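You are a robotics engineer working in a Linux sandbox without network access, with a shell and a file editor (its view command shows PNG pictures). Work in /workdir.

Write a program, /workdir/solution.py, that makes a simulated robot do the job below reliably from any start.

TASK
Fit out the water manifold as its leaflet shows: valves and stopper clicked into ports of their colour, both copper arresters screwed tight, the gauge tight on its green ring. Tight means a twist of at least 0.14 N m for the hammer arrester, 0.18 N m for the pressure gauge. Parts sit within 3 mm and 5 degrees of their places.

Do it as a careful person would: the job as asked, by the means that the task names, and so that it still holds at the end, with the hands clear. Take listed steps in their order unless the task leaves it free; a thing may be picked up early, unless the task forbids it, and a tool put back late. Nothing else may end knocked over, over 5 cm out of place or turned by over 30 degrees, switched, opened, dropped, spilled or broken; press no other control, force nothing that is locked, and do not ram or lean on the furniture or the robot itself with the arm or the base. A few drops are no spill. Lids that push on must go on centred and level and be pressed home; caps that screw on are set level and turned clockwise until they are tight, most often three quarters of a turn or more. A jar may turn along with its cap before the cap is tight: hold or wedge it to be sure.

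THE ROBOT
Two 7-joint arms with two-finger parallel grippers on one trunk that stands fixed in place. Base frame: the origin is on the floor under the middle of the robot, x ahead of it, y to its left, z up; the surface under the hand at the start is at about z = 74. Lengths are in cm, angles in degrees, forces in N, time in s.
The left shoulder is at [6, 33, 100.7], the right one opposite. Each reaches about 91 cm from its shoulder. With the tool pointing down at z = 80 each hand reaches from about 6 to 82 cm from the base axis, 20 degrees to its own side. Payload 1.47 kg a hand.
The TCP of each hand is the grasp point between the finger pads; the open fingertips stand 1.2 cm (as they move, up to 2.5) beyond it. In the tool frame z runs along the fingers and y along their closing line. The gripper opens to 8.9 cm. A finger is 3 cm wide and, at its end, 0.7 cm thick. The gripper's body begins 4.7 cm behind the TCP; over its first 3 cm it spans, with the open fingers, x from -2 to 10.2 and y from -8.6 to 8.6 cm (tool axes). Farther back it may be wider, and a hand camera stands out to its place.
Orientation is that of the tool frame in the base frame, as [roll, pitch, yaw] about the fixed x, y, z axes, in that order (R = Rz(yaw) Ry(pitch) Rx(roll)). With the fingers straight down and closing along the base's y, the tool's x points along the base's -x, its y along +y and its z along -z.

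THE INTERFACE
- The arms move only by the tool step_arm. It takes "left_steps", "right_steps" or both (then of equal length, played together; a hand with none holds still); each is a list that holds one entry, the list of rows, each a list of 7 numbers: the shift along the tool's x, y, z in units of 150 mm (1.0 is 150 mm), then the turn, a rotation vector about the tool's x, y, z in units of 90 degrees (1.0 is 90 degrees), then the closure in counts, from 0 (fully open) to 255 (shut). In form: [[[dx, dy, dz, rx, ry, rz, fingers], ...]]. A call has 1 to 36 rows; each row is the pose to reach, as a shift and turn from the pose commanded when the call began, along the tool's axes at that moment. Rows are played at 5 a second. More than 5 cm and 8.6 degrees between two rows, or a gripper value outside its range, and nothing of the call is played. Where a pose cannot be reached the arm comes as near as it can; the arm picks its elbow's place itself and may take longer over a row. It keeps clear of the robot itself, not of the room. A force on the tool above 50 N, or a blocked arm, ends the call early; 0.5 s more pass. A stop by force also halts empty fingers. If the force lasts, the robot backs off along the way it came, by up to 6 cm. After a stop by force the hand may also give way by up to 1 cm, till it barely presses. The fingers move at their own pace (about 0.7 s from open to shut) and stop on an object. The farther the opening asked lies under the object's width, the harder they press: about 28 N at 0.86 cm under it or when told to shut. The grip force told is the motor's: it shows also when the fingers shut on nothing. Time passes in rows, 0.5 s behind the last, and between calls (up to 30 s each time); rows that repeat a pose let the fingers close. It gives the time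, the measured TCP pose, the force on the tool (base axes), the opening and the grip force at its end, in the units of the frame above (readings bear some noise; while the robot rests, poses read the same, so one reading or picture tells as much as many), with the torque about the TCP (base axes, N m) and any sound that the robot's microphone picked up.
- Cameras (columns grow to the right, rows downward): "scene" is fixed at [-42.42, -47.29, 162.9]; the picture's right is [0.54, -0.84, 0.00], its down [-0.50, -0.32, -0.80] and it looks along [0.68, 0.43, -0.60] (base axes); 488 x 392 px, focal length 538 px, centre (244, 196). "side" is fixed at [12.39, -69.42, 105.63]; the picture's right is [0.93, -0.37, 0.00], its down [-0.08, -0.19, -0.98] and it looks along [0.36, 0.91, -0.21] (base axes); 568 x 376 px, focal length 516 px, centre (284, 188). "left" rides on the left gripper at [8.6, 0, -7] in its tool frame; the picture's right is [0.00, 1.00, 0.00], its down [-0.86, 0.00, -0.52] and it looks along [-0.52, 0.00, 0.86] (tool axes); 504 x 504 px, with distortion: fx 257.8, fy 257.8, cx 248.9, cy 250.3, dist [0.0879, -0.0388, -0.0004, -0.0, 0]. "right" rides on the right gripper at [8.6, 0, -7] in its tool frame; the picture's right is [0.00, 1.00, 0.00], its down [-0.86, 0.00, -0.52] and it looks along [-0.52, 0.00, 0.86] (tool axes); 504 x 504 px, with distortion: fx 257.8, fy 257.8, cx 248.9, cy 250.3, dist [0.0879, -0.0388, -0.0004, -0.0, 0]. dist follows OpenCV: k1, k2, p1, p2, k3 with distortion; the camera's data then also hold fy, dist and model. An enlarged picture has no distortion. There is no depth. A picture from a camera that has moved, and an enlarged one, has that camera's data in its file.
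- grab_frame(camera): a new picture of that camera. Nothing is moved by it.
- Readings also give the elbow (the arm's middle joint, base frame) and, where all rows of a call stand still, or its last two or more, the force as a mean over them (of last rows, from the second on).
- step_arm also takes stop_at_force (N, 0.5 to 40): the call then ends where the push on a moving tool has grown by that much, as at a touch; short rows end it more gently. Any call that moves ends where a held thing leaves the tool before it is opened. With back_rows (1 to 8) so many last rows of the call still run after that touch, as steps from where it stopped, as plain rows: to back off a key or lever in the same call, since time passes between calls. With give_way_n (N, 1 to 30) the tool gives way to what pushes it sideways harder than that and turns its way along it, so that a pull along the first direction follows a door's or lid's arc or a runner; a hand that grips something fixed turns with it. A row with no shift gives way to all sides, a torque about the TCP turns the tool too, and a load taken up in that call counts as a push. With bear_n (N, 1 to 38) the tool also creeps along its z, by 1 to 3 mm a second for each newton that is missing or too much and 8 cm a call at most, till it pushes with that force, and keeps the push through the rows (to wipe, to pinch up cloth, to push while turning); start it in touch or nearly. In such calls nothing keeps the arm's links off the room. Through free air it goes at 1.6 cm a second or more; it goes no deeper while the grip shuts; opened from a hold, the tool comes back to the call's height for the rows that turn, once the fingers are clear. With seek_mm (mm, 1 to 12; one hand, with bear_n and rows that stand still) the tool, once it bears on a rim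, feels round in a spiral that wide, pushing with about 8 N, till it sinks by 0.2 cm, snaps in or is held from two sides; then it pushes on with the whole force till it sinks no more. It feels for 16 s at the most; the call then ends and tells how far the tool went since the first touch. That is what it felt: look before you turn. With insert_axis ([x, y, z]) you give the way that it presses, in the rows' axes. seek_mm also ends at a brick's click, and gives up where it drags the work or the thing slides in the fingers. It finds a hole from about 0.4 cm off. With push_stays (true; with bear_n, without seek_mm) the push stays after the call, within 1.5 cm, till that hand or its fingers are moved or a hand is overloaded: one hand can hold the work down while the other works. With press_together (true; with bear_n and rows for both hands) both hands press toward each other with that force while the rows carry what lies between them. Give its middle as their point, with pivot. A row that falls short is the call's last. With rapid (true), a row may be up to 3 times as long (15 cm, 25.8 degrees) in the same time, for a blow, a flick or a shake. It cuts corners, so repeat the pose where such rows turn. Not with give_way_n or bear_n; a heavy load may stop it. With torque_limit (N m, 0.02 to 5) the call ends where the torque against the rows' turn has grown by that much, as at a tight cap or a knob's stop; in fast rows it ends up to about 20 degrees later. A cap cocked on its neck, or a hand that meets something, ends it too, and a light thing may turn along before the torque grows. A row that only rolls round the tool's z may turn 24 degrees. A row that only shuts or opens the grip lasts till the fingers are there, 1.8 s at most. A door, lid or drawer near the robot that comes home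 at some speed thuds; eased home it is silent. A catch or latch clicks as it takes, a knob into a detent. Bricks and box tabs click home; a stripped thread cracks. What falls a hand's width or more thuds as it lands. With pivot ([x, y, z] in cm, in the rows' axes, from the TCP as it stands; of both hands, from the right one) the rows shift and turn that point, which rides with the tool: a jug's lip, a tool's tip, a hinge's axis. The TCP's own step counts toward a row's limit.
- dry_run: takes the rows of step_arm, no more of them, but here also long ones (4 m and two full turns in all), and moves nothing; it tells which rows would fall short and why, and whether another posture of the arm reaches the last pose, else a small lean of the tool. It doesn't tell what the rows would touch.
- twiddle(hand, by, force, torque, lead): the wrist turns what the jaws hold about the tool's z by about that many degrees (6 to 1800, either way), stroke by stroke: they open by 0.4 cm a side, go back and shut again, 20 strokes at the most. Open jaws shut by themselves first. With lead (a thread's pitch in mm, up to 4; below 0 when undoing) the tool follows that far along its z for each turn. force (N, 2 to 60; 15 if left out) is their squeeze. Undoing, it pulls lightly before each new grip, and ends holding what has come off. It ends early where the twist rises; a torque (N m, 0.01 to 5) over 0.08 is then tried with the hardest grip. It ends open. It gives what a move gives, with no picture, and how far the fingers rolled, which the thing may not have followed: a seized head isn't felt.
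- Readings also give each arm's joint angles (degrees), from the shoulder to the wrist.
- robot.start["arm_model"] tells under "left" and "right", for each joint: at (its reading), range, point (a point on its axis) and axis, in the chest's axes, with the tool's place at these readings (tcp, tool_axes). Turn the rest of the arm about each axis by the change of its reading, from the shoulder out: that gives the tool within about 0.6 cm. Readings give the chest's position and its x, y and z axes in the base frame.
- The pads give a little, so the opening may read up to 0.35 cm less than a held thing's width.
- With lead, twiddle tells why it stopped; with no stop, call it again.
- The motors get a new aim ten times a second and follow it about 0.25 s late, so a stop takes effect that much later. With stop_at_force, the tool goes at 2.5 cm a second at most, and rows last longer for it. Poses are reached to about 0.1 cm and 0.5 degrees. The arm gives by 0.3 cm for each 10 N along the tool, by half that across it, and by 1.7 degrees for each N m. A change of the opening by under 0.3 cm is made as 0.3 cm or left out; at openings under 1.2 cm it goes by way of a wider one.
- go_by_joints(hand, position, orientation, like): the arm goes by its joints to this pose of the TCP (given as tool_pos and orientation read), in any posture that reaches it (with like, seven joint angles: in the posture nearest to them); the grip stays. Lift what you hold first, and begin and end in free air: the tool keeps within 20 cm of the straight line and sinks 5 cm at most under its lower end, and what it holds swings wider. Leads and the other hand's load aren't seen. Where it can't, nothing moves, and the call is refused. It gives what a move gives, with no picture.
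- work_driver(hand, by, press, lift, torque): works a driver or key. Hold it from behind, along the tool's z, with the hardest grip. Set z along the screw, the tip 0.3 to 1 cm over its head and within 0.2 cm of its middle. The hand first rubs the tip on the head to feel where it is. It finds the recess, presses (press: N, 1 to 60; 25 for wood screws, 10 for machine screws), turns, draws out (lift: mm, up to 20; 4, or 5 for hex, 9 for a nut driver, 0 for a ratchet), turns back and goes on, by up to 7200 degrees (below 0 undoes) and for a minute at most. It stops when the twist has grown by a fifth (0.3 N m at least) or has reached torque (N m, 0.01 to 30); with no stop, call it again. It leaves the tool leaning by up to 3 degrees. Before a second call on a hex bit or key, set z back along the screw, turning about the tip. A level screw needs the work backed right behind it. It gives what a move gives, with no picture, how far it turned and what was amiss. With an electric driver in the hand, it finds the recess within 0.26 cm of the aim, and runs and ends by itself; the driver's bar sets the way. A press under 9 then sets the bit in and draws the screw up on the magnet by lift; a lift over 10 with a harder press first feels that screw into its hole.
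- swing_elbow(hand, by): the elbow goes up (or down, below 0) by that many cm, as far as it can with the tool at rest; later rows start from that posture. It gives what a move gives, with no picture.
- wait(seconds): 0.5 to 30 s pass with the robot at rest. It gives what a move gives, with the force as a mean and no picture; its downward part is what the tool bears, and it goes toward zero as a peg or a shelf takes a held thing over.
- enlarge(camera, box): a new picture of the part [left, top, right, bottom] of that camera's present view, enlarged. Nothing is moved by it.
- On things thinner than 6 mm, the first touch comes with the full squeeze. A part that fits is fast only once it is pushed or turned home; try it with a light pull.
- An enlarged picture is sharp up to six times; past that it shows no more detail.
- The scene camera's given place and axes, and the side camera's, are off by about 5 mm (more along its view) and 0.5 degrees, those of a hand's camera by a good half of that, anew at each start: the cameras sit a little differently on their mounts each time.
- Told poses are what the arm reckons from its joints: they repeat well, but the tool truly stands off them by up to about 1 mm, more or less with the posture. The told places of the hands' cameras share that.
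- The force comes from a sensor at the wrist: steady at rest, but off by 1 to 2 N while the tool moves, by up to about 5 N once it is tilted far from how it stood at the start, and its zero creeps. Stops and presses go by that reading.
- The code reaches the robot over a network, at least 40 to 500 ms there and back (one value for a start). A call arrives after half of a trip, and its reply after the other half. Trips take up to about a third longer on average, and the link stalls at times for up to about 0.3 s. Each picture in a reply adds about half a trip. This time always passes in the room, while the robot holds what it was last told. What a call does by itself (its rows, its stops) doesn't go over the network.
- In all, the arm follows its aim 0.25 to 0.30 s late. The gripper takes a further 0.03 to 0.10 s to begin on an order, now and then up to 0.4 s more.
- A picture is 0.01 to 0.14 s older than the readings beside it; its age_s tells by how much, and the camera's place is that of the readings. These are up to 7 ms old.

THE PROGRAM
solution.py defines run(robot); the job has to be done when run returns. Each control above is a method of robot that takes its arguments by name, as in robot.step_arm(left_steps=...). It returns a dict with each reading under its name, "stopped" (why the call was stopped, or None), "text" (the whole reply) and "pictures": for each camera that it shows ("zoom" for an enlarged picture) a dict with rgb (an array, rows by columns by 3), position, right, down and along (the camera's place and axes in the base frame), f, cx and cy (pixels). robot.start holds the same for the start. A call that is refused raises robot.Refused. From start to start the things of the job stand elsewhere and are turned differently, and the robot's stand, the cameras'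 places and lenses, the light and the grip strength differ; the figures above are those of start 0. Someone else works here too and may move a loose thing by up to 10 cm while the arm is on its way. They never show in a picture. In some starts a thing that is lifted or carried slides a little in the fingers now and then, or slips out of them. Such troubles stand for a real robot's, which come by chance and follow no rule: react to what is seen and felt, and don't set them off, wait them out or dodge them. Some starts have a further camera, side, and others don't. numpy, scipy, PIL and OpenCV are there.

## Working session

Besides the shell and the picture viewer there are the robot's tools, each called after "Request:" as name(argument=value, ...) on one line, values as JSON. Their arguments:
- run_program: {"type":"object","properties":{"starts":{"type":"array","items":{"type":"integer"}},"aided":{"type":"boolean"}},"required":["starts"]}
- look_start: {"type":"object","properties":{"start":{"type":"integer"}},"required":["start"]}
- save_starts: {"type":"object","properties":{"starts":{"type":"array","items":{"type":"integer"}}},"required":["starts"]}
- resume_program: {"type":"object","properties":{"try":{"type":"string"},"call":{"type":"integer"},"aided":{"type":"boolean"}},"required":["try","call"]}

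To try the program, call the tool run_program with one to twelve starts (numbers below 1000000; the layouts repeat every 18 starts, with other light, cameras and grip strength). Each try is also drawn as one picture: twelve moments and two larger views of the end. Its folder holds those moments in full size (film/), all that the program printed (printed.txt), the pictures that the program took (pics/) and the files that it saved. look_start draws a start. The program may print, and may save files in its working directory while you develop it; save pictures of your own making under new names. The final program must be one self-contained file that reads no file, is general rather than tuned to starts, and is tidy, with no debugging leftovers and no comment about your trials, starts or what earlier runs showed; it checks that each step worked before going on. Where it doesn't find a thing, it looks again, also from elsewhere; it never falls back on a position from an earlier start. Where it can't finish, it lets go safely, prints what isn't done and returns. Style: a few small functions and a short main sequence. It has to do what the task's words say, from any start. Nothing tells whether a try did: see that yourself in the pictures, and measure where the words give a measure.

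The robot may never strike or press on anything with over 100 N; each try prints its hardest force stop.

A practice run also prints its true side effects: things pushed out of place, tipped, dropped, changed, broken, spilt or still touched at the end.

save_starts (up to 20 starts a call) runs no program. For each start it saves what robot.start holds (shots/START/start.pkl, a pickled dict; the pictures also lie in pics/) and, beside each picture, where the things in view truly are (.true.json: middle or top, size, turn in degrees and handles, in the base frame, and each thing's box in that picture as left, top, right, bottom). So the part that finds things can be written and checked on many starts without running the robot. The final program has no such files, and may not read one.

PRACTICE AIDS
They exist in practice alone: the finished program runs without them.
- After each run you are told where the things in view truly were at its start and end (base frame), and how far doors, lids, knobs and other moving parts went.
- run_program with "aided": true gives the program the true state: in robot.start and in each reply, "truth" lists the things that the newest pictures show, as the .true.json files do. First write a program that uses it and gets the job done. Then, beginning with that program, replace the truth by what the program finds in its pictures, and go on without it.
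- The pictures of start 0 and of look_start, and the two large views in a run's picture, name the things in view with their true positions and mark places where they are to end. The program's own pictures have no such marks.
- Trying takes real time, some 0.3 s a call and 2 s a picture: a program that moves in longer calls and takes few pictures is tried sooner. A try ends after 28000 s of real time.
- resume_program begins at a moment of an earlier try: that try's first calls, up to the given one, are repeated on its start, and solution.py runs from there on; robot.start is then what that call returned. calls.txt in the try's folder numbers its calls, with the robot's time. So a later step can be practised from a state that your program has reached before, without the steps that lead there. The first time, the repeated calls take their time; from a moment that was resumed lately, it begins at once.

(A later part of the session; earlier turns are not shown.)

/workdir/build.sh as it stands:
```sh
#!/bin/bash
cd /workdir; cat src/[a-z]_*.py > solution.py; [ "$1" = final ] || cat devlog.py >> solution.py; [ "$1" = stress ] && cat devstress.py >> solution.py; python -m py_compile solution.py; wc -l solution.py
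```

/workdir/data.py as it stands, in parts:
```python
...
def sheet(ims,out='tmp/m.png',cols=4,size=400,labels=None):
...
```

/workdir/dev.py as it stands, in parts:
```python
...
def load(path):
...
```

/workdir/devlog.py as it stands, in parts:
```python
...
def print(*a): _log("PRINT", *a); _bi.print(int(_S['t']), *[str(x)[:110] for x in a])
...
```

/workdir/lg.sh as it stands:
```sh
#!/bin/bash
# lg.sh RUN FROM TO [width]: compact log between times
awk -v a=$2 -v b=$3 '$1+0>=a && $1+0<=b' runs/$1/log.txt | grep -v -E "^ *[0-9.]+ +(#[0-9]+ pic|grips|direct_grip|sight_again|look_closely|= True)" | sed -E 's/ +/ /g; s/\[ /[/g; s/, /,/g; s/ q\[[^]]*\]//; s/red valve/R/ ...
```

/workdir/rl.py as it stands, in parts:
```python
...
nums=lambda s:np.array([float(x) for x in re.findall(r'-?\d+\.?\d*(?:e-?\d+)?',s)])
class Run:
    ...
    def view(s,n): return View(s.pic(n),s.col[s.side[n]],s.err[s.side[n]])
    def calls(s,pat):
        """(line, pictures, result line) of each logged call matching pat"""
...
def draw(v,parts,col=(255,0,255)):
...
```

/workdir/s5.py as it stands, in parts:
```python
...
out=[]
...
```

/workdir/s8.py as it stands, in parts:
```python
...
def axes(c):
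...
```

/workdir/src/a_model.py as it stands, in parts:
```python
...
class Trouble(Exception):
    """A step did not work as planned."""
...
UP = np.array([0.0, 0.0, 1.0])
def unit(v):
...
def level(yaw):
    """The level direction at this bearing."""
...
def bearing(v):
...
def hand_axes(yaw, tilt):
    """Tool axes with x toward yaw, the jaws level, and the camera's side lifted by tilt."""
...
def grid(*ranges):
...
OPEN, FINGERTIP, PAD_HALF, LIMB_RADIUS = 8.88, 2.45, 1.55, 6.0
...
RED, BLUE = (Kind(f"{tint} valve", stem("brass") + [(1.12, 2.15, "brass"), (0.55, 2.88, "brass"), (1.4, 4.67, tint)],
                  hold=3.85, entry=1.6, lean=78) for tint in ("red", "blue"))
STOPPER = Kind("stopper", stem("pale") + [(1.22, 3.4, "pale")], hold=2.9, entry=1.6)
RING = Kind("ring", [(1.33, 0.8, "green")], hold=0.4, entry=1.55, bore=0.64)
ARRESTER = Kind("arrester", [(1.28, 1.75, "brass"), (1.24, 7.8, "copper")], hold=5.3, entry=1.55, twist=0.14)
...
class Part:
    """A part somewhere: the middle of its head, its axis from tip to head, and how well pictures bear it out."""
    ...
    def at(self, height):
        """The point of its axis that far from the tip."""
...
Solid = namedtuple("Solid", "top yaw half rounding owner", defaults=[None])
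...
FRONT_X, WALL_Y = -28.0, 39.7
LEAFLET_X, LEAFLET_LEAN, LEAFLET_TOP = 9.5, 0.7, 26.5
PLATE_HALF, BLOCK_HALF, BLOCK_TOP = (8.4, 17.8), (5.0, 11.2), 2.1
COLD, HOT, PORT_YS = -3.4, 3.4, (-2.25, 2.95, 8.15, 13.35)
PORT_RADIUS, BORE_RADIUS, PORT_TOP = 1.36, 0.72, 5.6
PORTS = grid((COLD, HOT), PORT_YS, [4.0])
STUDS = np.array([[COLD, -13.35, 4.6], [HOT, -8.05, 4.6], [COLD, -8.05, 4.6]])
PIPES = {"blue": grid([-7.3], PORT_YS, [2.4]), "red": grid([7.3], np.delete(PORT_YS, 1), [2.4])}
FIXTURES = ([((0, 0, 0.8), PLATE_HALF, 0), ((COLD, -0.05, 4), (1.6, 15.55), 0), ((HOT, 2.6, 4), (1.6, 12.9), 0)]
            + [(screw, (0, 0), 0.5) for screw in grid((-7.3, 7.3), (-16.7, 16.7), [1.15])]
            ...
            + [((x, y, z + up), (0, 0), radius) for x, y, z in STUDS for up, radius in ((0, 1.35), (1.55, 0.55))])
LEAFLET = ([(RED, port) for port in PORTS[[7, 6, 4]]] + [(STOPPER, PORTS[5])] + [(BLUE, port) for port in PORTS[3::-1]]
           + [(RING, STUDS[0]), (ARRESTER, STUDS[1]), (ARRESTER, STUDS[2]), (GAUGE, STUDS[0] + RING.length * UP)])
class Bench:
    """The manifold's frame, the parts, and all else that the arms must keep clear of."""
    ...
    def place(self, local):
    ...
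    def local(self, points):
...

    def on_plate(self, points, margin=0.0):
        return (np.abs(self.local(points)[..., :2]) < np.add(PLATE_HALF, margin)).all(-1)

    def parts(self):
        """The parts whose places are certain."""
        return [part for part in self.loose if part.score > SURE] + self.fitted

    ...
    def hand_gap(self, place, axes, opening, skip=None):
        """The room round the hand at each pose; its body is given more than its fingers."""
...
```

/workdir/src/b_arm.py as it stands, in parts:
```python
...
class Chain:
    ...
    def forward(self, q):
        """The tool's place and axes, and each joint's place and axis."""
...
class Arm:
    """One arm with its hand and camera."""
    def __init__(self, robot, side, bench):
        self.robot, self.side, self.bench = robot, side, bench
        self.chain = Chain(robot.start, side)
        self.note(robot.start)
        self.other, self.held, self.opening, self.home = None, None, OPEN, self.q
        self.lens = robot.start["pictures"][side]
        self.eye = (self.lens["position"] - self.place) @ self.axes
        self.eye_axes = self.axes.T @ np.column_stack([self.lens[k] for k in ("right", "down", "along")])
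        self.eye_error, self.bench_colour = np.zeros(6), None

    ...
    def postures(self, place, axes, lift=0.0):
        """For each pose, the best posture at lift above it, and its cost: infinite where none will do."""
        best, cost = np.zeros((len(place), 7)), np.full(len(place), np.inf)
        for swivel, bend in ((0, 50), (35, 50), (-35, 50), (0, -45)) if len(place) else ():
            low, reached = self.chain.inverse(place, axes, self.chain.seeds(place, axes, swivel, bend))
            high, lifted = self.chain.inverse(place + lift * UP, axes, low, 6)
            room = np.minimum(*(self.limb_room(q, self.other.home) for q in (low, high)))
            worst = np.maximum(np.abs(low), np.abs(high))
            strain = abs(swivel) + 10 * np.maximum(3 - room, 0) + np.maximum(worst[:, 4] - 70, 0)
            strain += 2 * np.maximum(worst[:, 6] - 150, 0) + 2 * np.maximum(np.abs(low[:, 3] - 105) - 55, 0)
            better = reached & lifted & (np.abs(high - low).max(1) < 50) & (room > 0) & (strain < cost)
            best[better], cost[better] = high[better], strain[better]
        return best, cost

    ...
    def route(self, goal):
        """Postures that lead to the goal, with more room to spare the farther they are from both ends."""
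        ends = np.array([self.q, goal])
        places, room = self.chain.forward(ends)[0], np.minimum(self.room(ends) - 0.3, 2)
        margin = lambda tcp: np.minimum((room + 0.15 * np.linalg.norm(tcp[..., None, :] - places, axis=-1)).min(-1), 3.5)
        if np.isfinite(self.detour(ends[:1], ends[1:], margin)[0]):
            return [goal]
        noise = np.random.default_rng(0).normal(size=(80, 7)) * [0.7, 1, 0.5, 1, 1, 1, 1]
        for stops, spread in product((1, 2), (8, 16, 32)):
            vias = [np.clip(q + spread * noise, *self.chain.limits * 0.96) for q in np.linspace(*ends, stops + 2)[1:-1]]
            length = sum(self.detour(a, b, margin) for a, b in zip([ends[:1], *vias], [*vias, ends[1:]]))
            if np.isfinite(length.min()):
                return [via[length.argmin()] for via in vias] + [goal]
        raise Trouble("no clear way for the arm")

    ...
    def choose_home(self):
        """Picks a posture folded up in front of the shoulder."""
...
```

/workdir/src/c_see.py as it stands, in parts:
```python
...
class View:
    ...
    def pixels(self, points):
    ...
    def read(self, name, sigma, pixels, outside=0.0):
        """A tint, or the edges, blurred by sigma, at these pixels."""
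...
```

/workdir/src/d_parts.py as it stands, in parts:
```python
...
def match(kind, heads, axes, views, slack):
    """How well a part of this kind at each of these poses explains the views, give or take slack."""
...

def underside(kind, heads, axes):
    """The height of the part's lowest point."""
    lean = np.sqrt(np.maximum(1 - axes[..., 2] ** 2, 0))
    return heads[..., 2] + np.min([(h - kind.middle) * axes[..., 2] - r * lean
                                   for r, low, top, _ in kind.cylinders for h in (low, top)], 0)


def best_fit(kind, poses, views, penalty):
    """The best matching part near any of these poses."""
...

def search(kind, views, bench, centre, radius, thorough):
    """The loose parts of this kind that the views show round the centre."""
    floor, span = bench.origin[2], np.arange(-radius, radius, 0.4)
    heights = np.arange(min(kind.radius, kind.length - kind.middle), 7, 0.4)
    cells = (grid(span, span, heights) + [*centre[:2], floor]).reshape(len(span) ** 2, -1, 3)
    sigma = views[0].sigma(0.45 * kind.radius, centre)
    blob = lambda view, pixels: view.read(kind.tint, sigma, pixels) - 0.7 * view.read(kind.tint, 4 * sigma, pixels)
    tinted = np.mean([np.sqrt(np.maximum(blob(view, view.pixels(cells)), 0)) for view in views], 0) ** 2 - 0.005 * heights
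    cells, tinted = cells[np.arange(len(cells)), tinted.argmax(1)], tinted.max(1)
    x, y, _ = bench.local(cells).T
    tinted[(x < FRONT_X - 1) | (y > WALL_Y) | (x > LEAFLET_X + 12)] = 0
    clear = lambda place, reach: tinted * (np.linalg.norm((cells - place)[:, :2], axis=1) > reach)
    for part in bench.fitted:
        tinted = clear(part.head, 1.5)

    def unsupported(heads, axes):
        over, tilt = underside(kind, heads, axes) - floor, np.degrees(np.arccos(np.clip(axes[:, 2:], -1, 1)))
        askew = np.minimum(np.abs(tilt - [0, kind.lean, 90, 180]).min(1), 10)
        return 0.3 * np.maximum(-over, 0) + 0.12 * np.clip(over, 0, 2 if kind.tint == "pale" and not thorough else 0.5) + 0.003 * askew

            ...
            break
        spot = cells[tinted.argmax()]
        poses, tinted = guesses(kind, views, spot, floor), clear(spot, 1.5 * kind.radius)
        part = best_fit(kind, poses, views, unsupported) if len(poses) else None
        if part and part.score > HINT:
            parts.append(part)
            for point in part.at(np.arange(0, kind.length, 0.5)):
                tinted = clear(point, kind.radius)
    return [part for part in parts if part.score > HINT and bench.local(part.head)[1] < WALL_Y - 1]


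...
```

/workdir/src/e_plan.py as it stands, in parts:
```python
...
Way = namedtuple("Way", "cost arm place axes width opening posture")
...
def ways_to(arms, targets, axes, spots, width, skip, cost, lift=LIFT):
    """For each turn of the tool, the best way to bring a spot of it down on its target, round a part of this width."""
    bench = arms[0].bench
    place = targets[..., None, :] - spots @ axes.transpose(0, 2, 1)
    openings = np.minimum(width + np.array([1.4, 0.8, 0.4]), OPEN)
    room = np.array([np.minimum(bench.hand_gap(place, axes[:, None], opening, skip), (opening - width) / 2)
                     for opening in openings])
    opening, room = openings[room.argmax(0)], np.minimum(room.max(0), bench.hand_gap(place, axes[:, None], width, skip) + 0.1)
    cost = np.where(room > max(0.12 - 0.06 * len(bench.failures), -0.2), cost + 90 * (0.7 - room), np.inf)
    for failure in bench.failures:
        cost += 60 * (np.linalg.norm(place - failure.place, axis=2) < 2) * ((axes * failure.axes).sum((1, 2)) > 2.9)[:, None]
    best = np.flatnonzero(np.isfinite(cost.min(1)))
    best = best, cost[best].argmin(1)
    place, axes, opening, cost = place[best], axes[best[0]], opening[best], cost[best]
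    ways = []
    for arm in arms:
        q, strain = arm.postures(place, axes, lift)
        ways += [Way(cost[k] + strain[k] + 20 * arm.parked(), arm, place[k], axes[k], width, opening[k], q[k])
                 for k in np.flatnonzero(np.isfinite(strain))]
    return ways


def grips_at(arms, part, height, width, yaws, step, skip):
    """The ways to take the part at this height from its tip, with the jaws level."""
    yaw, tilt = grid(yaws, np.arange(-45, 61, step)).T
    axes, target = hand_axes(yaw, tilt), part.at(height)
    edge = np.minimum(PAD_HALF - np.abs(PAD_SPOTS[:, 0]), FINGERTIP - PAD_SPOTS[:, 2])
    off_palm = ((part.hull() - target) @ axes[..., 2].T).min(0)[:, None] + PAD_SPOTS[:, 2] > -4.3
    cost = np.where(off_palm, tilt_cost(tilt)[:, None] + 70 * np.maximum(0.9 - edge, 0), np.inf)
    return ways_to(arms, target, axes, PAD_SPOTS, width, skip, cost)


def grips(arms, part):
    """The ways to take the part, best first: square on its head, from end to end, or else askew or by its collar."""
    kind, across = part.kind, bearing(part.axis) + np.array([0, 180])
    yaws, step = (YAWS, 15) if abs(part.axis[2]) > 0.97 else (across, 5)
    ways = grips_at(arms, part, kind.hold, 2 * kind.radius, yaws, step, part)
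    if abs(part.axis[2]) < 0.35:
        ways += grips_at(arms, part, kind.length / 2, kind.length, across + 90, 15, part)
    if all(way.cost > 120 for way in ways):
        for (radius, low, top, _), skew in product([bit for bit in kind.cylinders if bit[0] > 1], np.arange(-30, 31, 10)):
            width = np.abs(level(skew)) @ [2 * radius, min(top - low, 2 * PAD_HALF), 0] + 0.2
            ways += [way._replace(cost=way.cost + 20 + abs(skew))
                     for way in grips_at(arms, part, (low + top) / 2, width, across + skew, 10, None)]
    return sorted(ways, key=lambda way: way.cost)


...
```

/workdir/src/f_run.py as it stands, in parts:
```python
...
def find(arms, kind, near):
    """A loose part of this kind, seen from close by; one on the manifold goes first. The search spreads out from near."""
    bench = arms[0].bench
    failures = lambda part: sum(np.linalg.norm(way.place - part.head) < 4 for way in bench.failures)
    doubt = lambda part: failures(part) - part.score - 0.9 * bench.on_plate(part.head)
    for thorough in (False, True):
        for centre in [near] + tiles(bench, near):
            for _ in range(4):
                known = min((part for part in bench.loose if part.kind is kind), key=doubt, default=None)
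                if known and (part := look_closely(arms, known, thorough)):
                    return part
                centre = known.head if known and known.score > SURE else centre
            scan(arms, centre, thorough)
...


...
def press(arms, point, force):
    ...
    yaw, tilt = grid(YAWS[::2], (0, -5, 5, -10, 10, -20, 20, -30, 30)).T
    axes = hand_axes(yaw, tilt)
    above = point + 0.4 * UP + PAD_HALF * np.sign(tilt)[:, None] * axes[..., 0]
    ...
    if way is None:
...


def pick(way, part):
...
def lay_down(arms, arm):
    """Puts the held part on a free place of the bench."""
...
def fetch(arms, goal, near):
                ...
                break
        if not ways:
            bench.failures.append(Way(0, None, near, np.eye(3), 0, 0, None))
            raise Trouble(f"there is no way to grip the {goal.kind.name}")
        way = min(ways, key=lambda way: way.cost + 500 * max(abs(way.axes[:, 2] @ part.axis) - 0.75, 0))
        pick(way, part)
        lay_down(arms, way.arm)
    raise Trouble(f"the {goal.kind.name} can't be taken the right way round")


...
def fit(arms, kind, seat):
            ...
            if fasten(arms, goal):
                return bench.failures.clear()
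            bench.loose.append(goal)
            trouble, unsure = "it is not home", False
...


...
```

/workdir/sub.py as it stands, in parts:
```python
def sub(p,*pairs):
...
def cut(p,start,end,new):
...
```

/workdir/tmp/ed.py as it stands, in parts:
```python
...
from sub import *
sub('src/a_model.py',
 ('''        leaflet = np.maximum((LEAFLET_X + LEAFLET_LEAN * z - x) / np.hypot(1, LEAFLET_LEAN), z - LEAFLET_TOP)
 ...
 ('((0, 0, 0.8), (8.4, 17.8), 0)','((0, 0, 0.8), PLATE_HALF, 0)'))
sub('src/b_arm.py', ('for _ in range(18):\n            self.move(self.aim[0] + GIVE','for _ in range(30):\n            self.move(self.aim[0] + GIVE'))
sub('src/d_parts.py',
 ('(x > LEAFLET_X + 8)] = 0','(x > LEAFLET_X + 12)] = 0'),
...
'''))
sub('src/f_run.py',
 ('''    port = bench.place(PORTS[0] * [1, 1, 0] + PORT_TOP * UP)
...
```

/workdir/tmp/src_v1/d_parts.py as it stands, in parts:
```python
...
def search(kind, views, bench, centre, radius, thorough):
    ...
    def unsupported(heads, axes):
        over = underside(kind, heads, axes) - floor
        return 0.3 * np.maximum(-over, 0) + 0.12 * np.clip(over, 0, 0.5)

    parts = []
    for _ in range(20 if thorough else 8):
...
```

```bash
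cd /workdir; cat > g1.py <<'EOF'
from rl import *
class Rb: pass
def world(n,origin,fitted):
    b=Bench(); b.origin=np.array(origin); r=Rb(); r.start=pickle.load(open(f'shots/{n}/start.pkl','rb'))
    arms=[Arm(r,s,b) for s in ('left','right')]; arms[0].other,arms[1].other=arms[::-1]
    b.columns=[Solid(a.chain.shoulder+8*UP,0,(0,0),7.5) for a in arms]; b.block=[Solid(b.place(np.array([-17.7,8.85,2.1])),0,BLOCK_HALF,0)]
    for a in arms: a.choose_home()
    for a in arms: a.q=a.home; a.place,a.axes=(v[0] for v in a.chain.forward(a.q[None])[:2])
    b.fitted=[Part(k,b.place(s)+k.middle*UP,UP) for k,s in LEAFLET[:fitted]]
    return b,arms
O={30:[46,9.7,74.],31:[46,14.6,74.],32:[46,14.6,74.],33:[61,9.7,74.],34:[71,9.6,74.],40:[46,14.6,74.],45:[51,9.65,74.]}
C=[(30,2,RED,[14.35,1.2,1.34],[-.43,.9,.04]),(31,0,RED,[.01,8.6,2.31],[-.14,-.98,.14]),(31,1,RED,[-.28,4.27,2.18],[-.11,.99,0]),(33,0,RED,[.08,15.38,2.06],[.3,.96,0]),(33,2,RED,[-.44,36.97,1.35],[-.95,-.3,0]),
(40,6,BLUE,[.14,.33,2.11],[.14,-.99,0]),(40,6,BLUE,[.14,10.33,2.2],[.14,-.99,0]),(45,2,RED,[.39,10.82,1.7],[0,0,-1]),(45,6,BLUE,[.39,8.3,1.7],[0,0,-1]),(32,0,RED,[11.3,34.5,1.4],[.7,.7,0]),(30,4,BLUE,[-9.9,6.7,2.3],[0,.8,.6]),(34,3,STOPPER,[.2,10,2.02],[.1,1,0]),(34,9,ARRESTER,[.3,5,2.05],[.05,1,0]),(34,8,RING,[.3,5,1.2],[0,0,1]),(33,3,STOPPER,[-8.6,0,1.8],[-.99,-.13,0])]
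def W(w): return f"{w.arm.side[0]} c{w.cost:.0f} y{bearing(w.axes[:,0]):.0f} t{np.degrees(np.arcsin(w.axes[2,0])):.0f} o{w.opening-w.width:.1f} w{w.width:.1f} room{w.arm.bench.hand_gap(w.place,w.axes,w.opening,p):.2f}"
if __name__=='__main__':
  for n,k,kind,h,a in C:
    b,arms=world(n,O[n],k); p=Part(kind,b.place(np.array(h)),unit(np.array(a,float))); b.loose=[p]; s=''
    for f in (0,3,6):
        b.failures=[Way(0,None,p.head,np.eye(3),0,0,None)]*f; t0=time.time(); ws=grips(arms,p)
        if ws:
            try: rt=len(ws[0].arm.route(ws[0].posture))
            except Trouble: rt='NO ROUTE'
            s=f'f{f} n{len(ws)} {W(ws[0])} route {rt}'; break
    print(n,k,kind.name[:4],h,f'{time.time()-t0:.1f}s',s or 'NONE')
EOF
python g1.py
```

```text
30 2 red  [14.35, 1.2, 1.34] 3.2s f3 n9 l c181 y-34 t5 o0.4 w3.5 room-0.02 route 1
31 0 red  [0.01, 8.6, 2.31] 4.0s NONE
31 1 red  [-0.28, 4.27, 2.18] 4.4s NONE
33 0 red  [0.08, 15.38, 2.06] 4.1s NONE
33 2 red  [-0.44, 36.97, 1.35] 1.3s f0 n1 l c121 y-72 t-30 o1.4 w4.7 room0.59 route 2
40 6 blue [0.14, 0.33, 2.11] 5.3s NONE
40 6 blue [0.14, 10.33, 2.2] 7.0s NONE
45 2 red  [0.39, 10.82, 1.7] 7.5s f3 n8 l c154 y0 t25 o0.4 w2.4 room0.01 route 1
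45 6 blue [0.39, 8.3, 1.7] 8.7s f3 n2 l c145 y0 t-15 o1.4 w2.4 room0.07 route 1
32 0 red  [11.3, 34.5, 1.4] 1.5s f0 n13 l c123 y-135 t-5 o1.4 w2.4 room0.32 route 1
30 4 blue [-9.9, 6.7, 2.3] 0.4s f0 n26 l c95 y90 t0 o0.8 w2.8 room0.29 route 1
34 3 stop [0.2, 10, 2.02] 3.1s NONE
34 9 arre [0.3, 5, 2.05] 6.5s NONE
34 8 ring [0.3, 5, 1.2] 5.4s NONE
33 3 stop [-8.6, 0, 1.8] 1.8s f6 n60 l c129 y-173 t0 o0.4 w2.4 room-0.08 route 1
```

```bash
cd /workdir; ./lg.sh 023_start32 274 300 150 | head -24; echo; for n in 33 30 45 35 40; do grep TRUTH runs/023_start$n/log.txt | python -c "
import sys,re
for l in sys.stdin:
    L=eval(l.split('TRUTH')[1]); print($n,l.split()[0],[(a[:5],b,c) for a,b,c in L if (b[0]>-12 and abs(b[1])<20 or b[0]>2 or b[2]>3 or b[2]<0) and not (c<2 and abs(abs(b[0])-3.4)<.3) and a[:5] not in ('leafl',) and a!='valve block'])"; done | cut -c1-420
```

```text
 274.3 #162 step l [3.11 13.33 20.86] [-180.0,-0.2,-0.2] w0.0 F[-0.1,0.1,-0.3] T0.0 
 274.3 = 82.67 (0.2s)
 274.3 fit R [3.4 8.15 4. ]
 276.7 #163 go_b l [-11.58 24.48 17.21] [179.9,0.0,29.8] w0.0 dq0 
 279.1 #164 step l [-11.58 24.47 17.2 ] [179.9,0.0,29.8] w8.84 F[0.1,0.0,0.4] T0.0 
 281.4 #166 go_b l [-17.98 23.9 17.18] [179.6,0.0,90.2] w8.84 dq1 
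 281.4 prior score [0.69] [array([0.62]),array([0.76])]
 281.4 prior score [0.73] [array([0.68]),array([0.79])]
 281.4 = <R [-12.68 27.88 1.4 ] [-0.76 -0.64 0.02] 0.72 err[0.03 -0.05 0.03] tilt89/90> (0.8s)
 281.4 = [28]<left c9 [-11.3 28.48 2.96] yaw-50 tilt-15 w4.7/6.1> (0.3s)
 281.4 = <right c118 [-13.31 27.34 3.08] yaw40 tilt50 w2.8/4.2> (0.1s)
 281.4 pick <right c118 [-13.31 27.34 3.08] yaw40 tilt50 w2.8/4.2> <R [-12.68 27.88 1.4 ] [-0.76 -0.64 0.02] 0.72 err[0.03 -0.05 0.03] tilt89/90>
 283.9 #168 step r [-19.97 -47.57 44.06] [-179.9,0.1,-0.1] w4.23 F[-0.2,-0.2,-0.2] T0.01 
 286.3 #169 go_b l [-20. 18.46 44.07] [180.0,-0.1,0.0] w8.84 dq0 
 286.3 PRINT R,attempt 1: no clear way for the arm
 286.3 seated <R [3.4 8.15 7.78] [0. 0. 1.] 1.00 err[0. -5.31 -0.1 ] tilt0/0> 0.90
 289.2 #170 go_b l [-4.6 9.16 22.13] [180.0,0.2,-60.2] w8.84 dq0 
 290.9 #172 go_b l [2.42 16.23 22.22] [179.8,0.1,-29.8] w8.84 dq4 
 290.9 fit <R [2.85 7.43 7.67] [-0.2 -0.31 0.93] 0.17 err[-0.26 -5.59 -0.1 ] tilt22/0>
 290.9 = False (0.5s)
 290.9 scan [-19.97 -47.57 44.06]
 293.3 #174 go_b l [-20.08 18.46 44.05] [179.9,-0.3,-0.2] w8.84 dq0 
 295.1 #175 go_b r [-18.6 -43.3 21.71] [-180.0,-0.3,-30.1] w4.23 dq1 
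 296.4 #176 step r [-18.6 -43.3 21.7] [-179.8,0.0,-30.1] w8.87 F[-0.1,-0.1,-0.1] T0.01 

33 520.2 [('valve', [-0.2, 14.0, 2.1], 90), ('valve', [-11.2, 5.9, 1.3], 90)]
33 911.7 [('valve', [-0.2, 14.0, 2.1], 90), ('valve', [-11.2, 5.9, 1.3], 90), ('key t', [4.0, -43.7, 0.8], 0)]
30 665.6 [('valve', [-7.3, -15.7, 2.2], 90), ('valve', [-6.6, -5.7, 3.1], 0), ('hamme', [-10.8, -0.8, 1.3], 90)]
30 1111.2 [('valve', [-9.9, 6.6, 2.3], 180), ('hamme', [-10.8, -0.8, 1.3], 90)]
45 607.8 [('valve', [-8.9, 10.4, 2.0], 102), ('valve', [0.2, 10.7, 3.2], 180)]
45 804.0 [('valve', [-8.9, 10.4, 2.0], 102), ('blank', [11.1, 4.8, 1.2], 90), ('valve', [0.2, 10.7, 3.2], 180), ('key t', [4.1, -43.6, 0.9], 0)]
35 1755.9 [('press', [34.5, -45.4, -71.8], 90), ('key t', [3.8, -43.7, 0.8], 0)]
40 912.9 [('valve', [-0.1, 1.7, 2.1], 90)]
40 1471.0 [('seali', [-3.5, -13.4, 5.0], 180), ('valve', [-0.1, 1.7, 2.1], 90), ('key t', [4.0, -43.7, 0.8], 0)]
```

```bash
cd /workdir; cat > s10.py <<'EOF'
"""how a known true part scores in each scan/look after time t"""
from rl import *
def go(name,kind,mid,axes,t0,t1,nfit):
    r=Run(name); b=r.b; m=b.place(np.array(mid)); b.fitted=[Part(k,b.place(s)+k.middle*UP,UP) for k,s in LEAFLET[:nfit]]; ims=[]; print(name)
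    poses=np.array([np.r_[m+unit(np.array(a,float))*(kind.middle-kind.length/2),unit(np.array(a,float))] for a in axes])
    for l,p,res in r.calls(r'^ *[\d.]+ +(scan|look_closely)'):
        if not t0<float(l.split()[0])<t1 or len(p)<2: continue
        vs=[r.view(n) for n in p]
        if max(np.abs(v.pixels(m)-252).max() for v in vs)>215: continue
        s=best_fit(kind,poses,vs,lambda h,a:0); c=b.place(nums(l.split('[')[1])[:3]); c[2]=75.3
        f=[q for q in search(kind,vs,b,c,10.5 if 'scan' in l else 6,False) if np.linalg.norm(q.at(kind.length/2)-m)<1.2]
        print(' ',l.split()[0],l.split()[1],p,f'{s.score:.2f}',[round(float(match(kind,np.array([s.head]*2),np.array([s.axis]*2),[v],.06)[0]),2) for v in vs],'found',[round(float(q.score),2) for q in f])
        if len(IM)<12 and len(ims)<4: ims+=[draw(v,[s]) for v in vs[:2]]
    IM.extend(ims)
IM=[]
go('023_start33',RED,[-.2,14,2.1],[[0,1,0],[0,-1,0]],323,900,1)
go('023_start30',BLUE,[-9.9,6.6,2.3],[[0,0,-1]],689,1111,6)
go('023_start45',RED,[-8.9,10.4,2],[[1,0,.2],[-1,0,-.2]],288,607,2)
sheet(IM,cols=4,size=330)
EOF
python s10.py
```

```text
023_start33
  333.3 scan [57, 58] 0.58 [0.57, 0.6] found [0.52]
  336.3 look_closely [59, 60] 0.62 [0.6, 0.63] found [0.56]
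  342.2 scan [61, 62] 0.50 [0.47, 0.52] found []
  348.0 scan [63, 64] 0.55 [0.48, 0.62] found [0.49]
  358.7 scan [67, 68] 0.50 [0.49, 0.51] found []
  458.7 scan [99, 100, 101] 0.58 [0.6, 0.65, 0.48] found [0.52]
  471.0 look_closely [102, 103, 104] 0.55 [0.7, 0.5, 0.45] found [0.49]
  491.7 scan [105, 106, 107] 0.54 [0.64, 0.55, 0.43] found []
  529.3 scan [117, 118] 0.51 [0.44, 0.57] found []
  716.5 look_closely [150, 151] 0.62 [0.58, 0.65] found [0.55]
  806.3 scan [166, 167] 0.53 [0.49, 0.58] found []
  816.3 scan [170, 171] 0.52 [0.45, 0.6] found []
  826.9 scan [174, 175] 0.54 [0.59, 0.5] found []
023_start30
  696.1 scan [144, 145] 0.68 [0.67, 0.68] found []
  907.0 scan [161, 162] 0.68 [0.63, 0.73] found []
  910.7 scan [163, 164] 0.66 [0.62, 0.69] found []
  916.6 scan [165, 166] 0.68 [0.68, 0.69] found []
  1018.1 scan [199, 200, 201] 0.71 [0.69, 0.72, 0.72] found []
  1027.5 scan [202, 203, 204] 0.69 [0.74, 0.73, 0.61] found []
  1040.7 scan [205, 206, 207] 0.66 [0.68, 0.68, 0.61] found []
023_start45
  404.0 scan [76, 77] 0.54 [0.55, 0.54] found []
  409.3 scan [78, 79] 0.48 [0.48, 0.49] found []
  527.0 look_closely [117, 118] 0.53 [0.55, 0.52] found []
```

View /workdir/tmp/m.png

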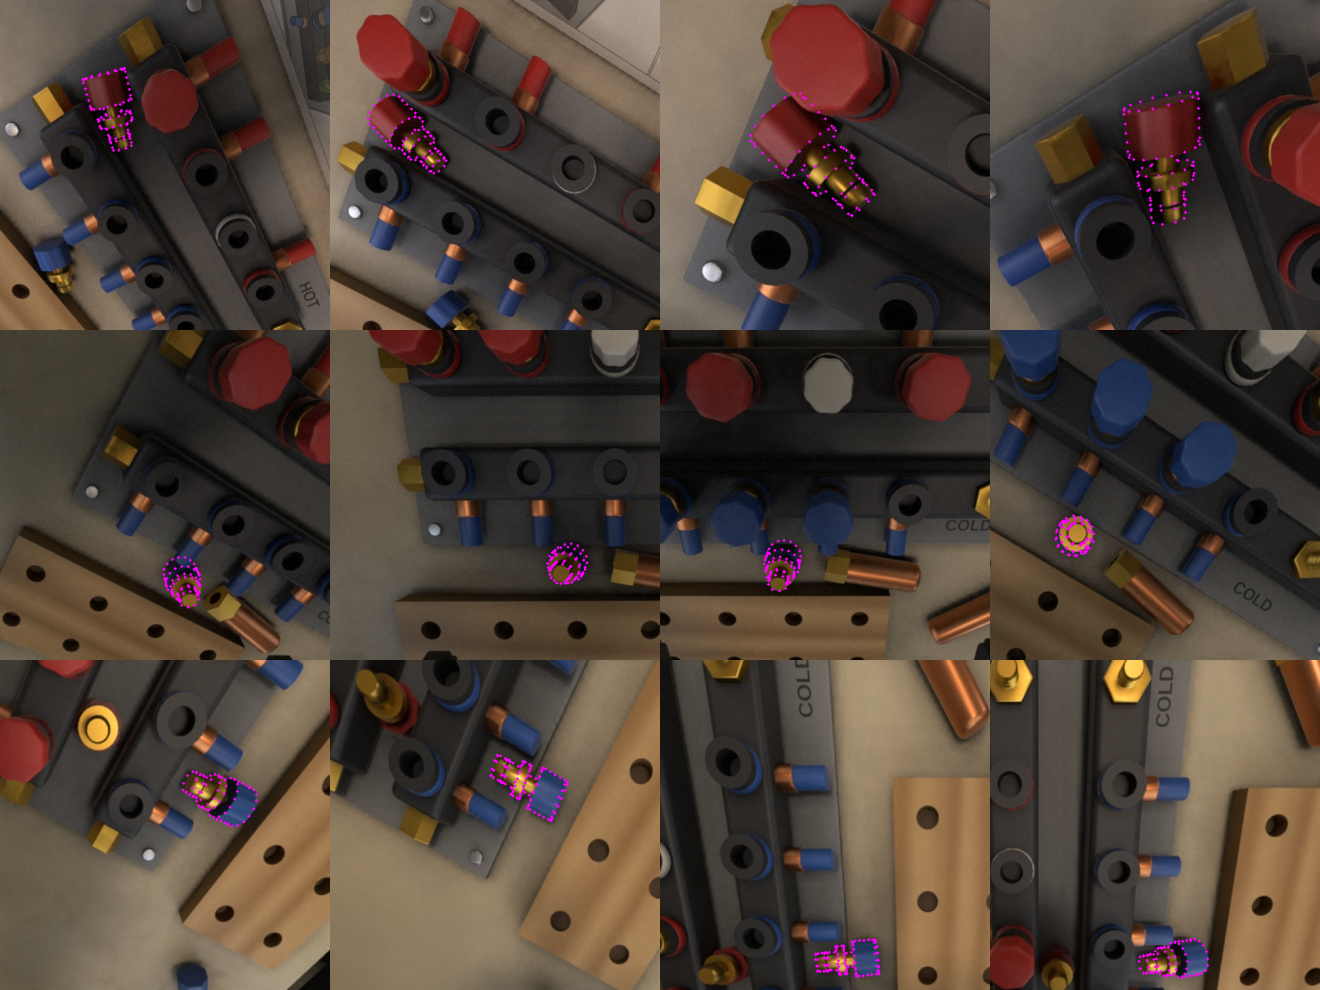

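```bash
cd /workdir; python - <<'EOF'
from sub import *
sub('src/a_model.py',
('PLATE_HALF, BLOCK_HALF, BLOCK_TOP = (8.4, 17.8), (5.0, 11.2), 2.1','PLATE_HALF, PLATE_TOP, BLOCK_HALF, BLOCK_TOP = (8.4, 17.8), 0.8, (5.0, 11.2), 2.1'),
('((0, 0, 0.8), PLATE_HALF, 0)','((0, 0, PLATE_TOP), PLATE_HALF, 0)'),
('''    def on_plate(self, points, margin=0.0):
        return (np.abs(self.local(points)[..., :2]) < np.add(PLATE_HALF, margin)).all(-1)
''','''    def on_plate(self, points):
        return (np.abs(self.local(points)[..., :2]) < PLATE_HALF).all(-1)
'''))
sub('src/b_arm.py',
('''self.home = None, None, OPEN, self.q
''','''self.home = None, None, OPEN, self.q
        self.dead_ends = []  # postures to which no clear way was found
'''),
('''            better = reached & lifted''','''            for dead_end in self.dead_ends:
                lifted &= np.abs(high - dead_end).max(1) > 35
            better = reached & lifted'''),
('np.random.default_rng(0).normal(size=(80, 7))','np.random.default_rng(len(self.dead_ends)).normal(size=(80, 7))'),
('''        raise Trouble("no clear way for the arm")''','''        self.dead_ends.append(goal)
        raise Trouble("no clear way for the arm")'''))
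sub('src/d_parts.py',
('''def underside(kind, heads, axes):
    """The height of the part's lowest point."""
    lean = np.sqrt(np.maximum(1 - axes[..., 2] ** 2, 0))
    return heads[..., 2] + np.min([(h - kind.middle) * axes[..., 2] - r * lean
                                   for r, low, top, _ in kind.cylinders for h in (low, top)], 0)
''','''def underside(kind, heads, axes, up=UP):
    """The height of the part's lowest point, along that direction."""
    rise = axes @ up
    lean = np.sqrt(np.maximum(1 - rise ** 2, 0))
    return heads @ up + np.min([(h - kind.middle) * rise - r * lean for r, low, top, _ in kind.cylinders for h in (low, top)], 0)
'''),
('''    blob = lambda view, pixels: view.read(kind.tint, sigma, pixels) - 0.7 * view.read(kind.tint, 4 * sigma, pixels)
    tinted = np.mean([np.sqrt(np.maximum(blob(view, view.pixels(cells)), 0)) for view in views], 0) ** 2 - 0.005 * heights
''','''    tinted = np.mean([np.sqrt(blobs(kind, view, sigma, cells)) for view in views], 0) ** 2 - 0.005 * heights
'''),
('''def search(kind''','''def blobs(kind, view, sigma, points):
    """How much the view shows a spot of the part's tints, above all its head's, at these points."""
    pixels = view.pixels(points)
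    spot = lambda tint: np.maximum(view.read(tint, sigma, pixels) - 0.7 * view.read(tint, 4 * sigma, pixels), 0)
    tip = kind.stack[0][2]
    return spot(kind.tint) + 0.4 * spot(tip) * (tip != kind.tint)


def search(kind'''),
('''        over, tilt = underside(kind, heads, axes) - floor, np.degrees(np.arccos(np.clip(axes[:, 2:], -1, 1)))
''','''        over = underside(kind, heads, axes) - floor
        over -= np.clip(over, 0, PLATE_TOP) * bench.on_plate(heads)
        tilt = np.degrees(np.arccos(np.clip(axes[:, 2:], -1, 1)))
'''))
sub('src/e_plan.py',
('max(0.12 - 0.06 * len(bench.failures), -0.2)','max(0.12 - 0.1 * len(bench.failures), -0.28)'),
('''def grips_at(arms, part, height, width, yaws, step, skip):
    """The ways to take the part at this height from its tip, with the jaws level."""''','''def grips_at(arms, part, target, width, yaws, step, skip):
    """The ways to take the part at this point, with the jaws level."""'''),
('axes, target = hand_axes(yaw, tilt), part.at(height)','axes = hand_axes(yaw, tilt)'),
('''def grips(arms, part):''','''def grips_between_bars(arms, part):
    """The ways to take a part that has fallen between the two bars, with the jaws closing along them."""
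    bench = arms[0].bench
    along, height = level(bench.yaw + 90), part.at(part.kind.length / 2)[2] - bench.origin[2]
    low, high = (sign * underside(part.kind, part.head - bench.origin, part.axis, sign * along) for sign in (1, -1))
    target = bench.place(np.array([0, (low + high) / 2, height]))
    return grips_at(arms, part, target, high - low, bench.yaw + np.array([0, 180]), 15, part)


def grips(arms, part):'''),
('grips_at(arms, part, kind.hold,','grips_at(arms, part, part.at(kind.hold),'),
('grips_at(arms, part, kind.length / 2,','grips_at(arms, part, part.at(kind.length / 2),'),
('grips_at(arms, part, (low + top) / 2,','grips_at(arms, part, part.at((low + top) / 2),'),
('''    if all(way.cost > 120''','''    if arms[0].bench.on_plate(part.head) and abs(arms[0].bench.local(part.head)[0]) < 1:
        ways += grips_between_bars(arms, part)
    if all(way.cost > 120'''))
sub('src/f_run.py',
('0.9 * bench.on_plate(part.head)','4.5 * bench.on_plate(part.head)'),
('''        if not ways:
            bench.failures.append(Way(0, None, near, np.eye(3), 0, 0, None))
            raise Trouble(f"there is no way to grip the {goal.kind.name}")
        way = min(ways, key=lambda way: way.cost + 500 * max(abs(way.axes[:, 2] @ part.axis) - 0.75, 0))
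        pick(way, part)
        lay_down(arms, way.arm)
    raise Trouble(f"the {goal.kind.name} can't be taken the right way round")
''','''        if ways:
            way = min(ways, key=lambda way: way.cost + 500 * max(abs(way.axes[:, 2] @ part.axis) - 0.75, 0))
            pick(way, part)
            lay_down(arms, way.arm)
        else:
            bench.failures.append(Way(0, None, near, np.eye(3), 0, 0, None))
    raise Trouble(f"there is no way to take the {goal.kind.name} the right way round")
'''),
('''                return bench.failures.clear()
''','''                bench.failures, arms[0].dead_ends, arms[1].dead_ends = [], [], []
                return
'''))
EOF
sed -i 's/for f in (0,3,6)/for f in (0,2,4)/' g1.py; sed -i "s/go('023_start45',RED/go('023_start45',BLUE/" s10.py; python g1.py > tmp/o.txt & python s10.py | cut -c1-100; wait; cat tmp/o.txt
```

```text
023_start33
  333.3 scan [57, 58] 0.58 [0.57, 0.6] found [0.59]
  336.3 look_closely [59, 60] 0.62 [0.6, 0.63] found [0.61]
  342.2 scan [61, 62] 0.50 [0.47, 0.52] found [0.49]
  348.0 scan [63, 64] 0.55 [0.48, 0.62] found [0.55]
  358.7 scan [67, 68] 0.50 [0.49, 0.51] found []
  458.7 scan [99, 100, 101] 0.58 [0.6, 0.65, 0.48] found [0.58]
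  471.0 look_closely [102, 103, 104] 0.55 [0.7, 0.5, 0.45] found [0.55]
  491.7 scan [105, 106, 107] 0.54 [0.64, 0.55, 0.43] found [0.53]
  529.3 scan [117, 118] 0.51 [0.44, 0.57] found []
  716.5 look_closely [150, 151] 0.62 [0.58, 0.65] found [0.62]
  806.3 scan [166, 167] 0.53 [0.49, 0.58] found [0.53]
  816.3 scan [170, 171] 0.52 [0.45, 0.6] found [0.52]
  826.9 scan [174, 175] 0.54 [0.59, 0.5] found []
023_start30
  696.1 scan [144, 145] 0.68 [0.67, 0.68] found [0.67]
  907.0 scan [161, 162] 0.68 [0.63, 0.73] found [0.66]
  910.7 scan [163, 164] 0.66 [0.62, 0.69] found [0.65]
  916.6 scan [165, 166] 0.68 [0.68, 0.69] found [0.67]
  1018.1 scan [199, 200, 201] 0.71 [0.69, 0.72, 0.72] found [0.7]
  1027.5 scan [202, 203, 204] 0.69 [0.74, 0.73, 0.61] found [0.69]
  1040.7 scan [205, 206, 207] 0.66 [0.68, 0.68, 0.61] found [0.65]
023_start45
  404.0 scan [76, 77] 0.70 [0.67, 0.73] found [0.66]
  409.3 scan [78, 79] 0.63 [0.65, 0.61] found [0.6]
  527.0 look_closely [117, 118] 0.63 [0.6, 0.67] found []
30 2 red  [14.35, 1.2, 1.34] 4.4s f2 n9 l c181 y-34 t5 o0.4 w3.5 room-0.02 route 1
31 0 red  [0.01, 8.6, 2.31] 0.9s f0 n4 l c67 y0 t0 o1.4 w5.0 room0.25 route 1
31 1 red  [-0.28, 4.27, 2.18] 1.4s f0 n4 l c67 y0 t0 o1.4 w4.9 room0.25 route 1
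33 0 red  [0.08, 15.38, 2.06] 1.3s f0 n2 l c60 y0 t0 o0.8 w5.1 room0.25 route 1
33 2 red  [-0.44, 36.97, 1.35] 2.0s f0 n1 l c121 y-72 t-30 o1.4 w4.7 room0.59 route 2
40 6 blue [0.14, 0.33, 2.11] 5.4s f4 n4 l c144 y0 t0 o0.4 w4.9 room-0.17 route 1
40 6 blue [0.14, 10.33, 2.2] 6.7s f2 n1 l c131 y0 t0 o1.4 w4.9 room0.03 route 1
45 2 red  [0.39, 10.82, 1.7] 3.1s f2 n4 l c90 y0 t0 o1.4 w2.8 room-0.08 route 1
45 6 blue [0.39, 8.3, 1.7] 4.3s f0 n4 l c106 y0 t0 o1.4 w2.8 room0.25 route 1
32 0 red  [11.3, 34.5, 1.4] 1.5s f0 n13 l c123 y-135 t-5 o1.4 w2.4 room0.32 route 1
30 4 blue [-9.9, 6.7, 2.3] 0.4s f0 n26 l c95 y90 t0 o0.8 w2.8 room0.29 route 1
34 3 stop [0.2, 10, 2.02] 3.5s f4 n4 l c142 y0 t0 o0.4 w3.6 room-0.15 route 1
34 9 arre [0.3, 5, 2.05] 7.9s f4 n4 l c139 y0 t0 o0.4 w7.9 room-0.12 route 1
34 8 ring [0.3, 5, 1.2] 7.4s NONE
33 3 stop [-8.6, 0, 1.8] 2.1s f4 n84 l c129 y-173 t0 o0.4 w2.4 room-0.08 route 1
```

```bash
cd /workdir; ./build.sh; (timeout 500 python t11.py 19 | tail -3) & timeout 500 python t11.py 21 | tail -3; wait; python s5.py 022_start{20,26,28} 023_start{31,37,52}
```

```text
1465 solution.py
655 END fitted 12 pics 72 cpu 31 real 30 MB 205
696 END fitted 12 pics 75 cpu 36 real 34 MB 213
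start20 10/10 tiles 21s ref12 found12 g0.72 s0.71 | extra bl0.48[-4,-8,2]
start26 9/9 tiles 22s ref12 found12 g0.75 s0.62 | extra re0.50[-4,-8,2] re0.49[-3,-13,2]
start28 9/9 tiles 22s ref12 found12 g0.67 s0.63 | extra ar0.55[-12,-23,4] bl0.54[-3,-8,2]
start31 12/12 tiles 21s ref11 found11 g0.71 r0.57 s0.55 | extra re0.52[3,-8,2] re0.52[-4,-13,2] ri0.51[-22,-19,2] re0.49[-3,-7,2]
start37 9/12 tiles 19s ref12 found12 g0.64 s0.59 b0.59 | extra ri0.49[-14,-19,1] re0.48[-3,-8,2]
start52 9/9 tiles 19s ref12 found12 g0.71 s0.75 | extra ri0.54[-26,-11,1] re0.51[-3,-8,2] re0.49[-4,-13,2]
```

```bash
cd /workdir; python - <<'EOF'
from sub import *
sub('src/a_model.py',
('''    def parts(self):''','''    def has_room_for(self, head):
        """Whether a part's head can be there, neither inside the manifold nor in the wall."""
        place = self.local(head)
        inside = [place[2] < top[2] and (np.abs(place - top)[:2] < np.add(half, 0.4)).all() for top, half, _ in BOXES]
        return not any(inside) and place[1] < WALL_Y - 1

    def parts(self):'''))
cut('src/a_model.py','FIXTURES = (','LEAFLET = (','''BOXES = ([((0, 0, PLATE_TOP), PLATE_HALF, 0), ((COLD, -0.05, 4), (1.6, 15.55), 0), ((HOT, 2.6, 4), (1.6, 12.9), 0)]
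         + [((x, 16.5, 3.5), (1.15, 1), 0) for x in (COLD, HOT)])
FIXTURES = (BOXES + [(screw, (0, 0), 0.5) for screw in grid((-7.3, 7.3), (-16.7, 16.7), [1.15])]
            + [((0.92 * x, y, 3.15), (1.75, 0.75), 0) for pipes in PIPES.values() for x, y, _ in pipes]
            + [((x, y, PORT_TOP), (0, 0), 1.4) for x, y, _ in PORTS]
            + [((x, y, z + up), (0, 0), radius) for x, y, z in STUDS for up, radius in ((0, 1.35), (1.55, 0.55))])
''')
sub('src/d_parts.py',('bench.local(part.head)[1] < WALL_Y - 1]','bench.has_room_for(part.head)]'))
EOF
python s5.py 022_start{20,23,25,26,27,28,29,34} > tmp/o.txt & python s5.py 023_start{30,31,32,33,35,37,40,45,52}; wait; cat tmp/o.txt
```

```text
start30 10/12 tiles 18s ref11 found11 g0.70 | extra st0.64[-21,-26,1] ar0.51[-11,-1,4] ri0.51[-24,-6,1]
start31 12/12 tiles 20s ref11 found11 g0.71 r0.57 s0.55 | extra ri0.51[-22,-19,2]
start32 12/12 tiles 22s ref11 found11 g0.66 s0.75 | extra st0.51[15,-4,3]
start33 10/10 tiles 25s ref12 found12 g0.72 s0.66 | extra 
start35 10/10 tiles 26s ref12 found12 g0.76 s0.58 | extra ar0.52[-19,-10,4]
start37 9/12 tiles 21s ref12 found12 g0.64 s0.59 b0.59 | extra ri0.49[-14,-19,1]
start40 10/10 tiles 24s ref12 found12 g0.78 s0.72 | extra ar0.51[-25,8,4]
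start45 12/12 tiles 22s ref12 found12 g0.68 s0.71 r0.48 | extra 
start52 9/9 tiles 17s ref12 found12 g0.71 s0.75 | extra ri0.54[-26,-11,1]
start20 10/10 tiles 20s ref12 found12 g0.72 s0.71 | extra 
start23 10/10 tiles 15s ref12 found12 g0.76 s0.74 | extra 
start25 10/10 tiles 15s ref12 found13 g0.77 s0.64 r0.57 | extra 
start26 9/9 tiles 22s ref12 found12 g0.75 s0.62 | extra 
start27 12/12 tiles 27s ref11 found11 g0.72 s0.68 | extra 
start28 9/9 tiles 30s ref12 found12 g0.67 s0.63 | extra ar0.55[-12,-23,4]
start29 9/9 tiles 24s ref12 found12 g0.68 s0.70 | extra 
start34 9/9 tiles 19s ref12 found12 g0.70 s0.70 | extra 
```

```bash
cd /workdir; ./build.sh; timeout 500 python t11.py 20 | tail -1
```

```text
1471 solution.py
609 END fitted 12 pics 68 cpu 56 real 19 MB 607
```

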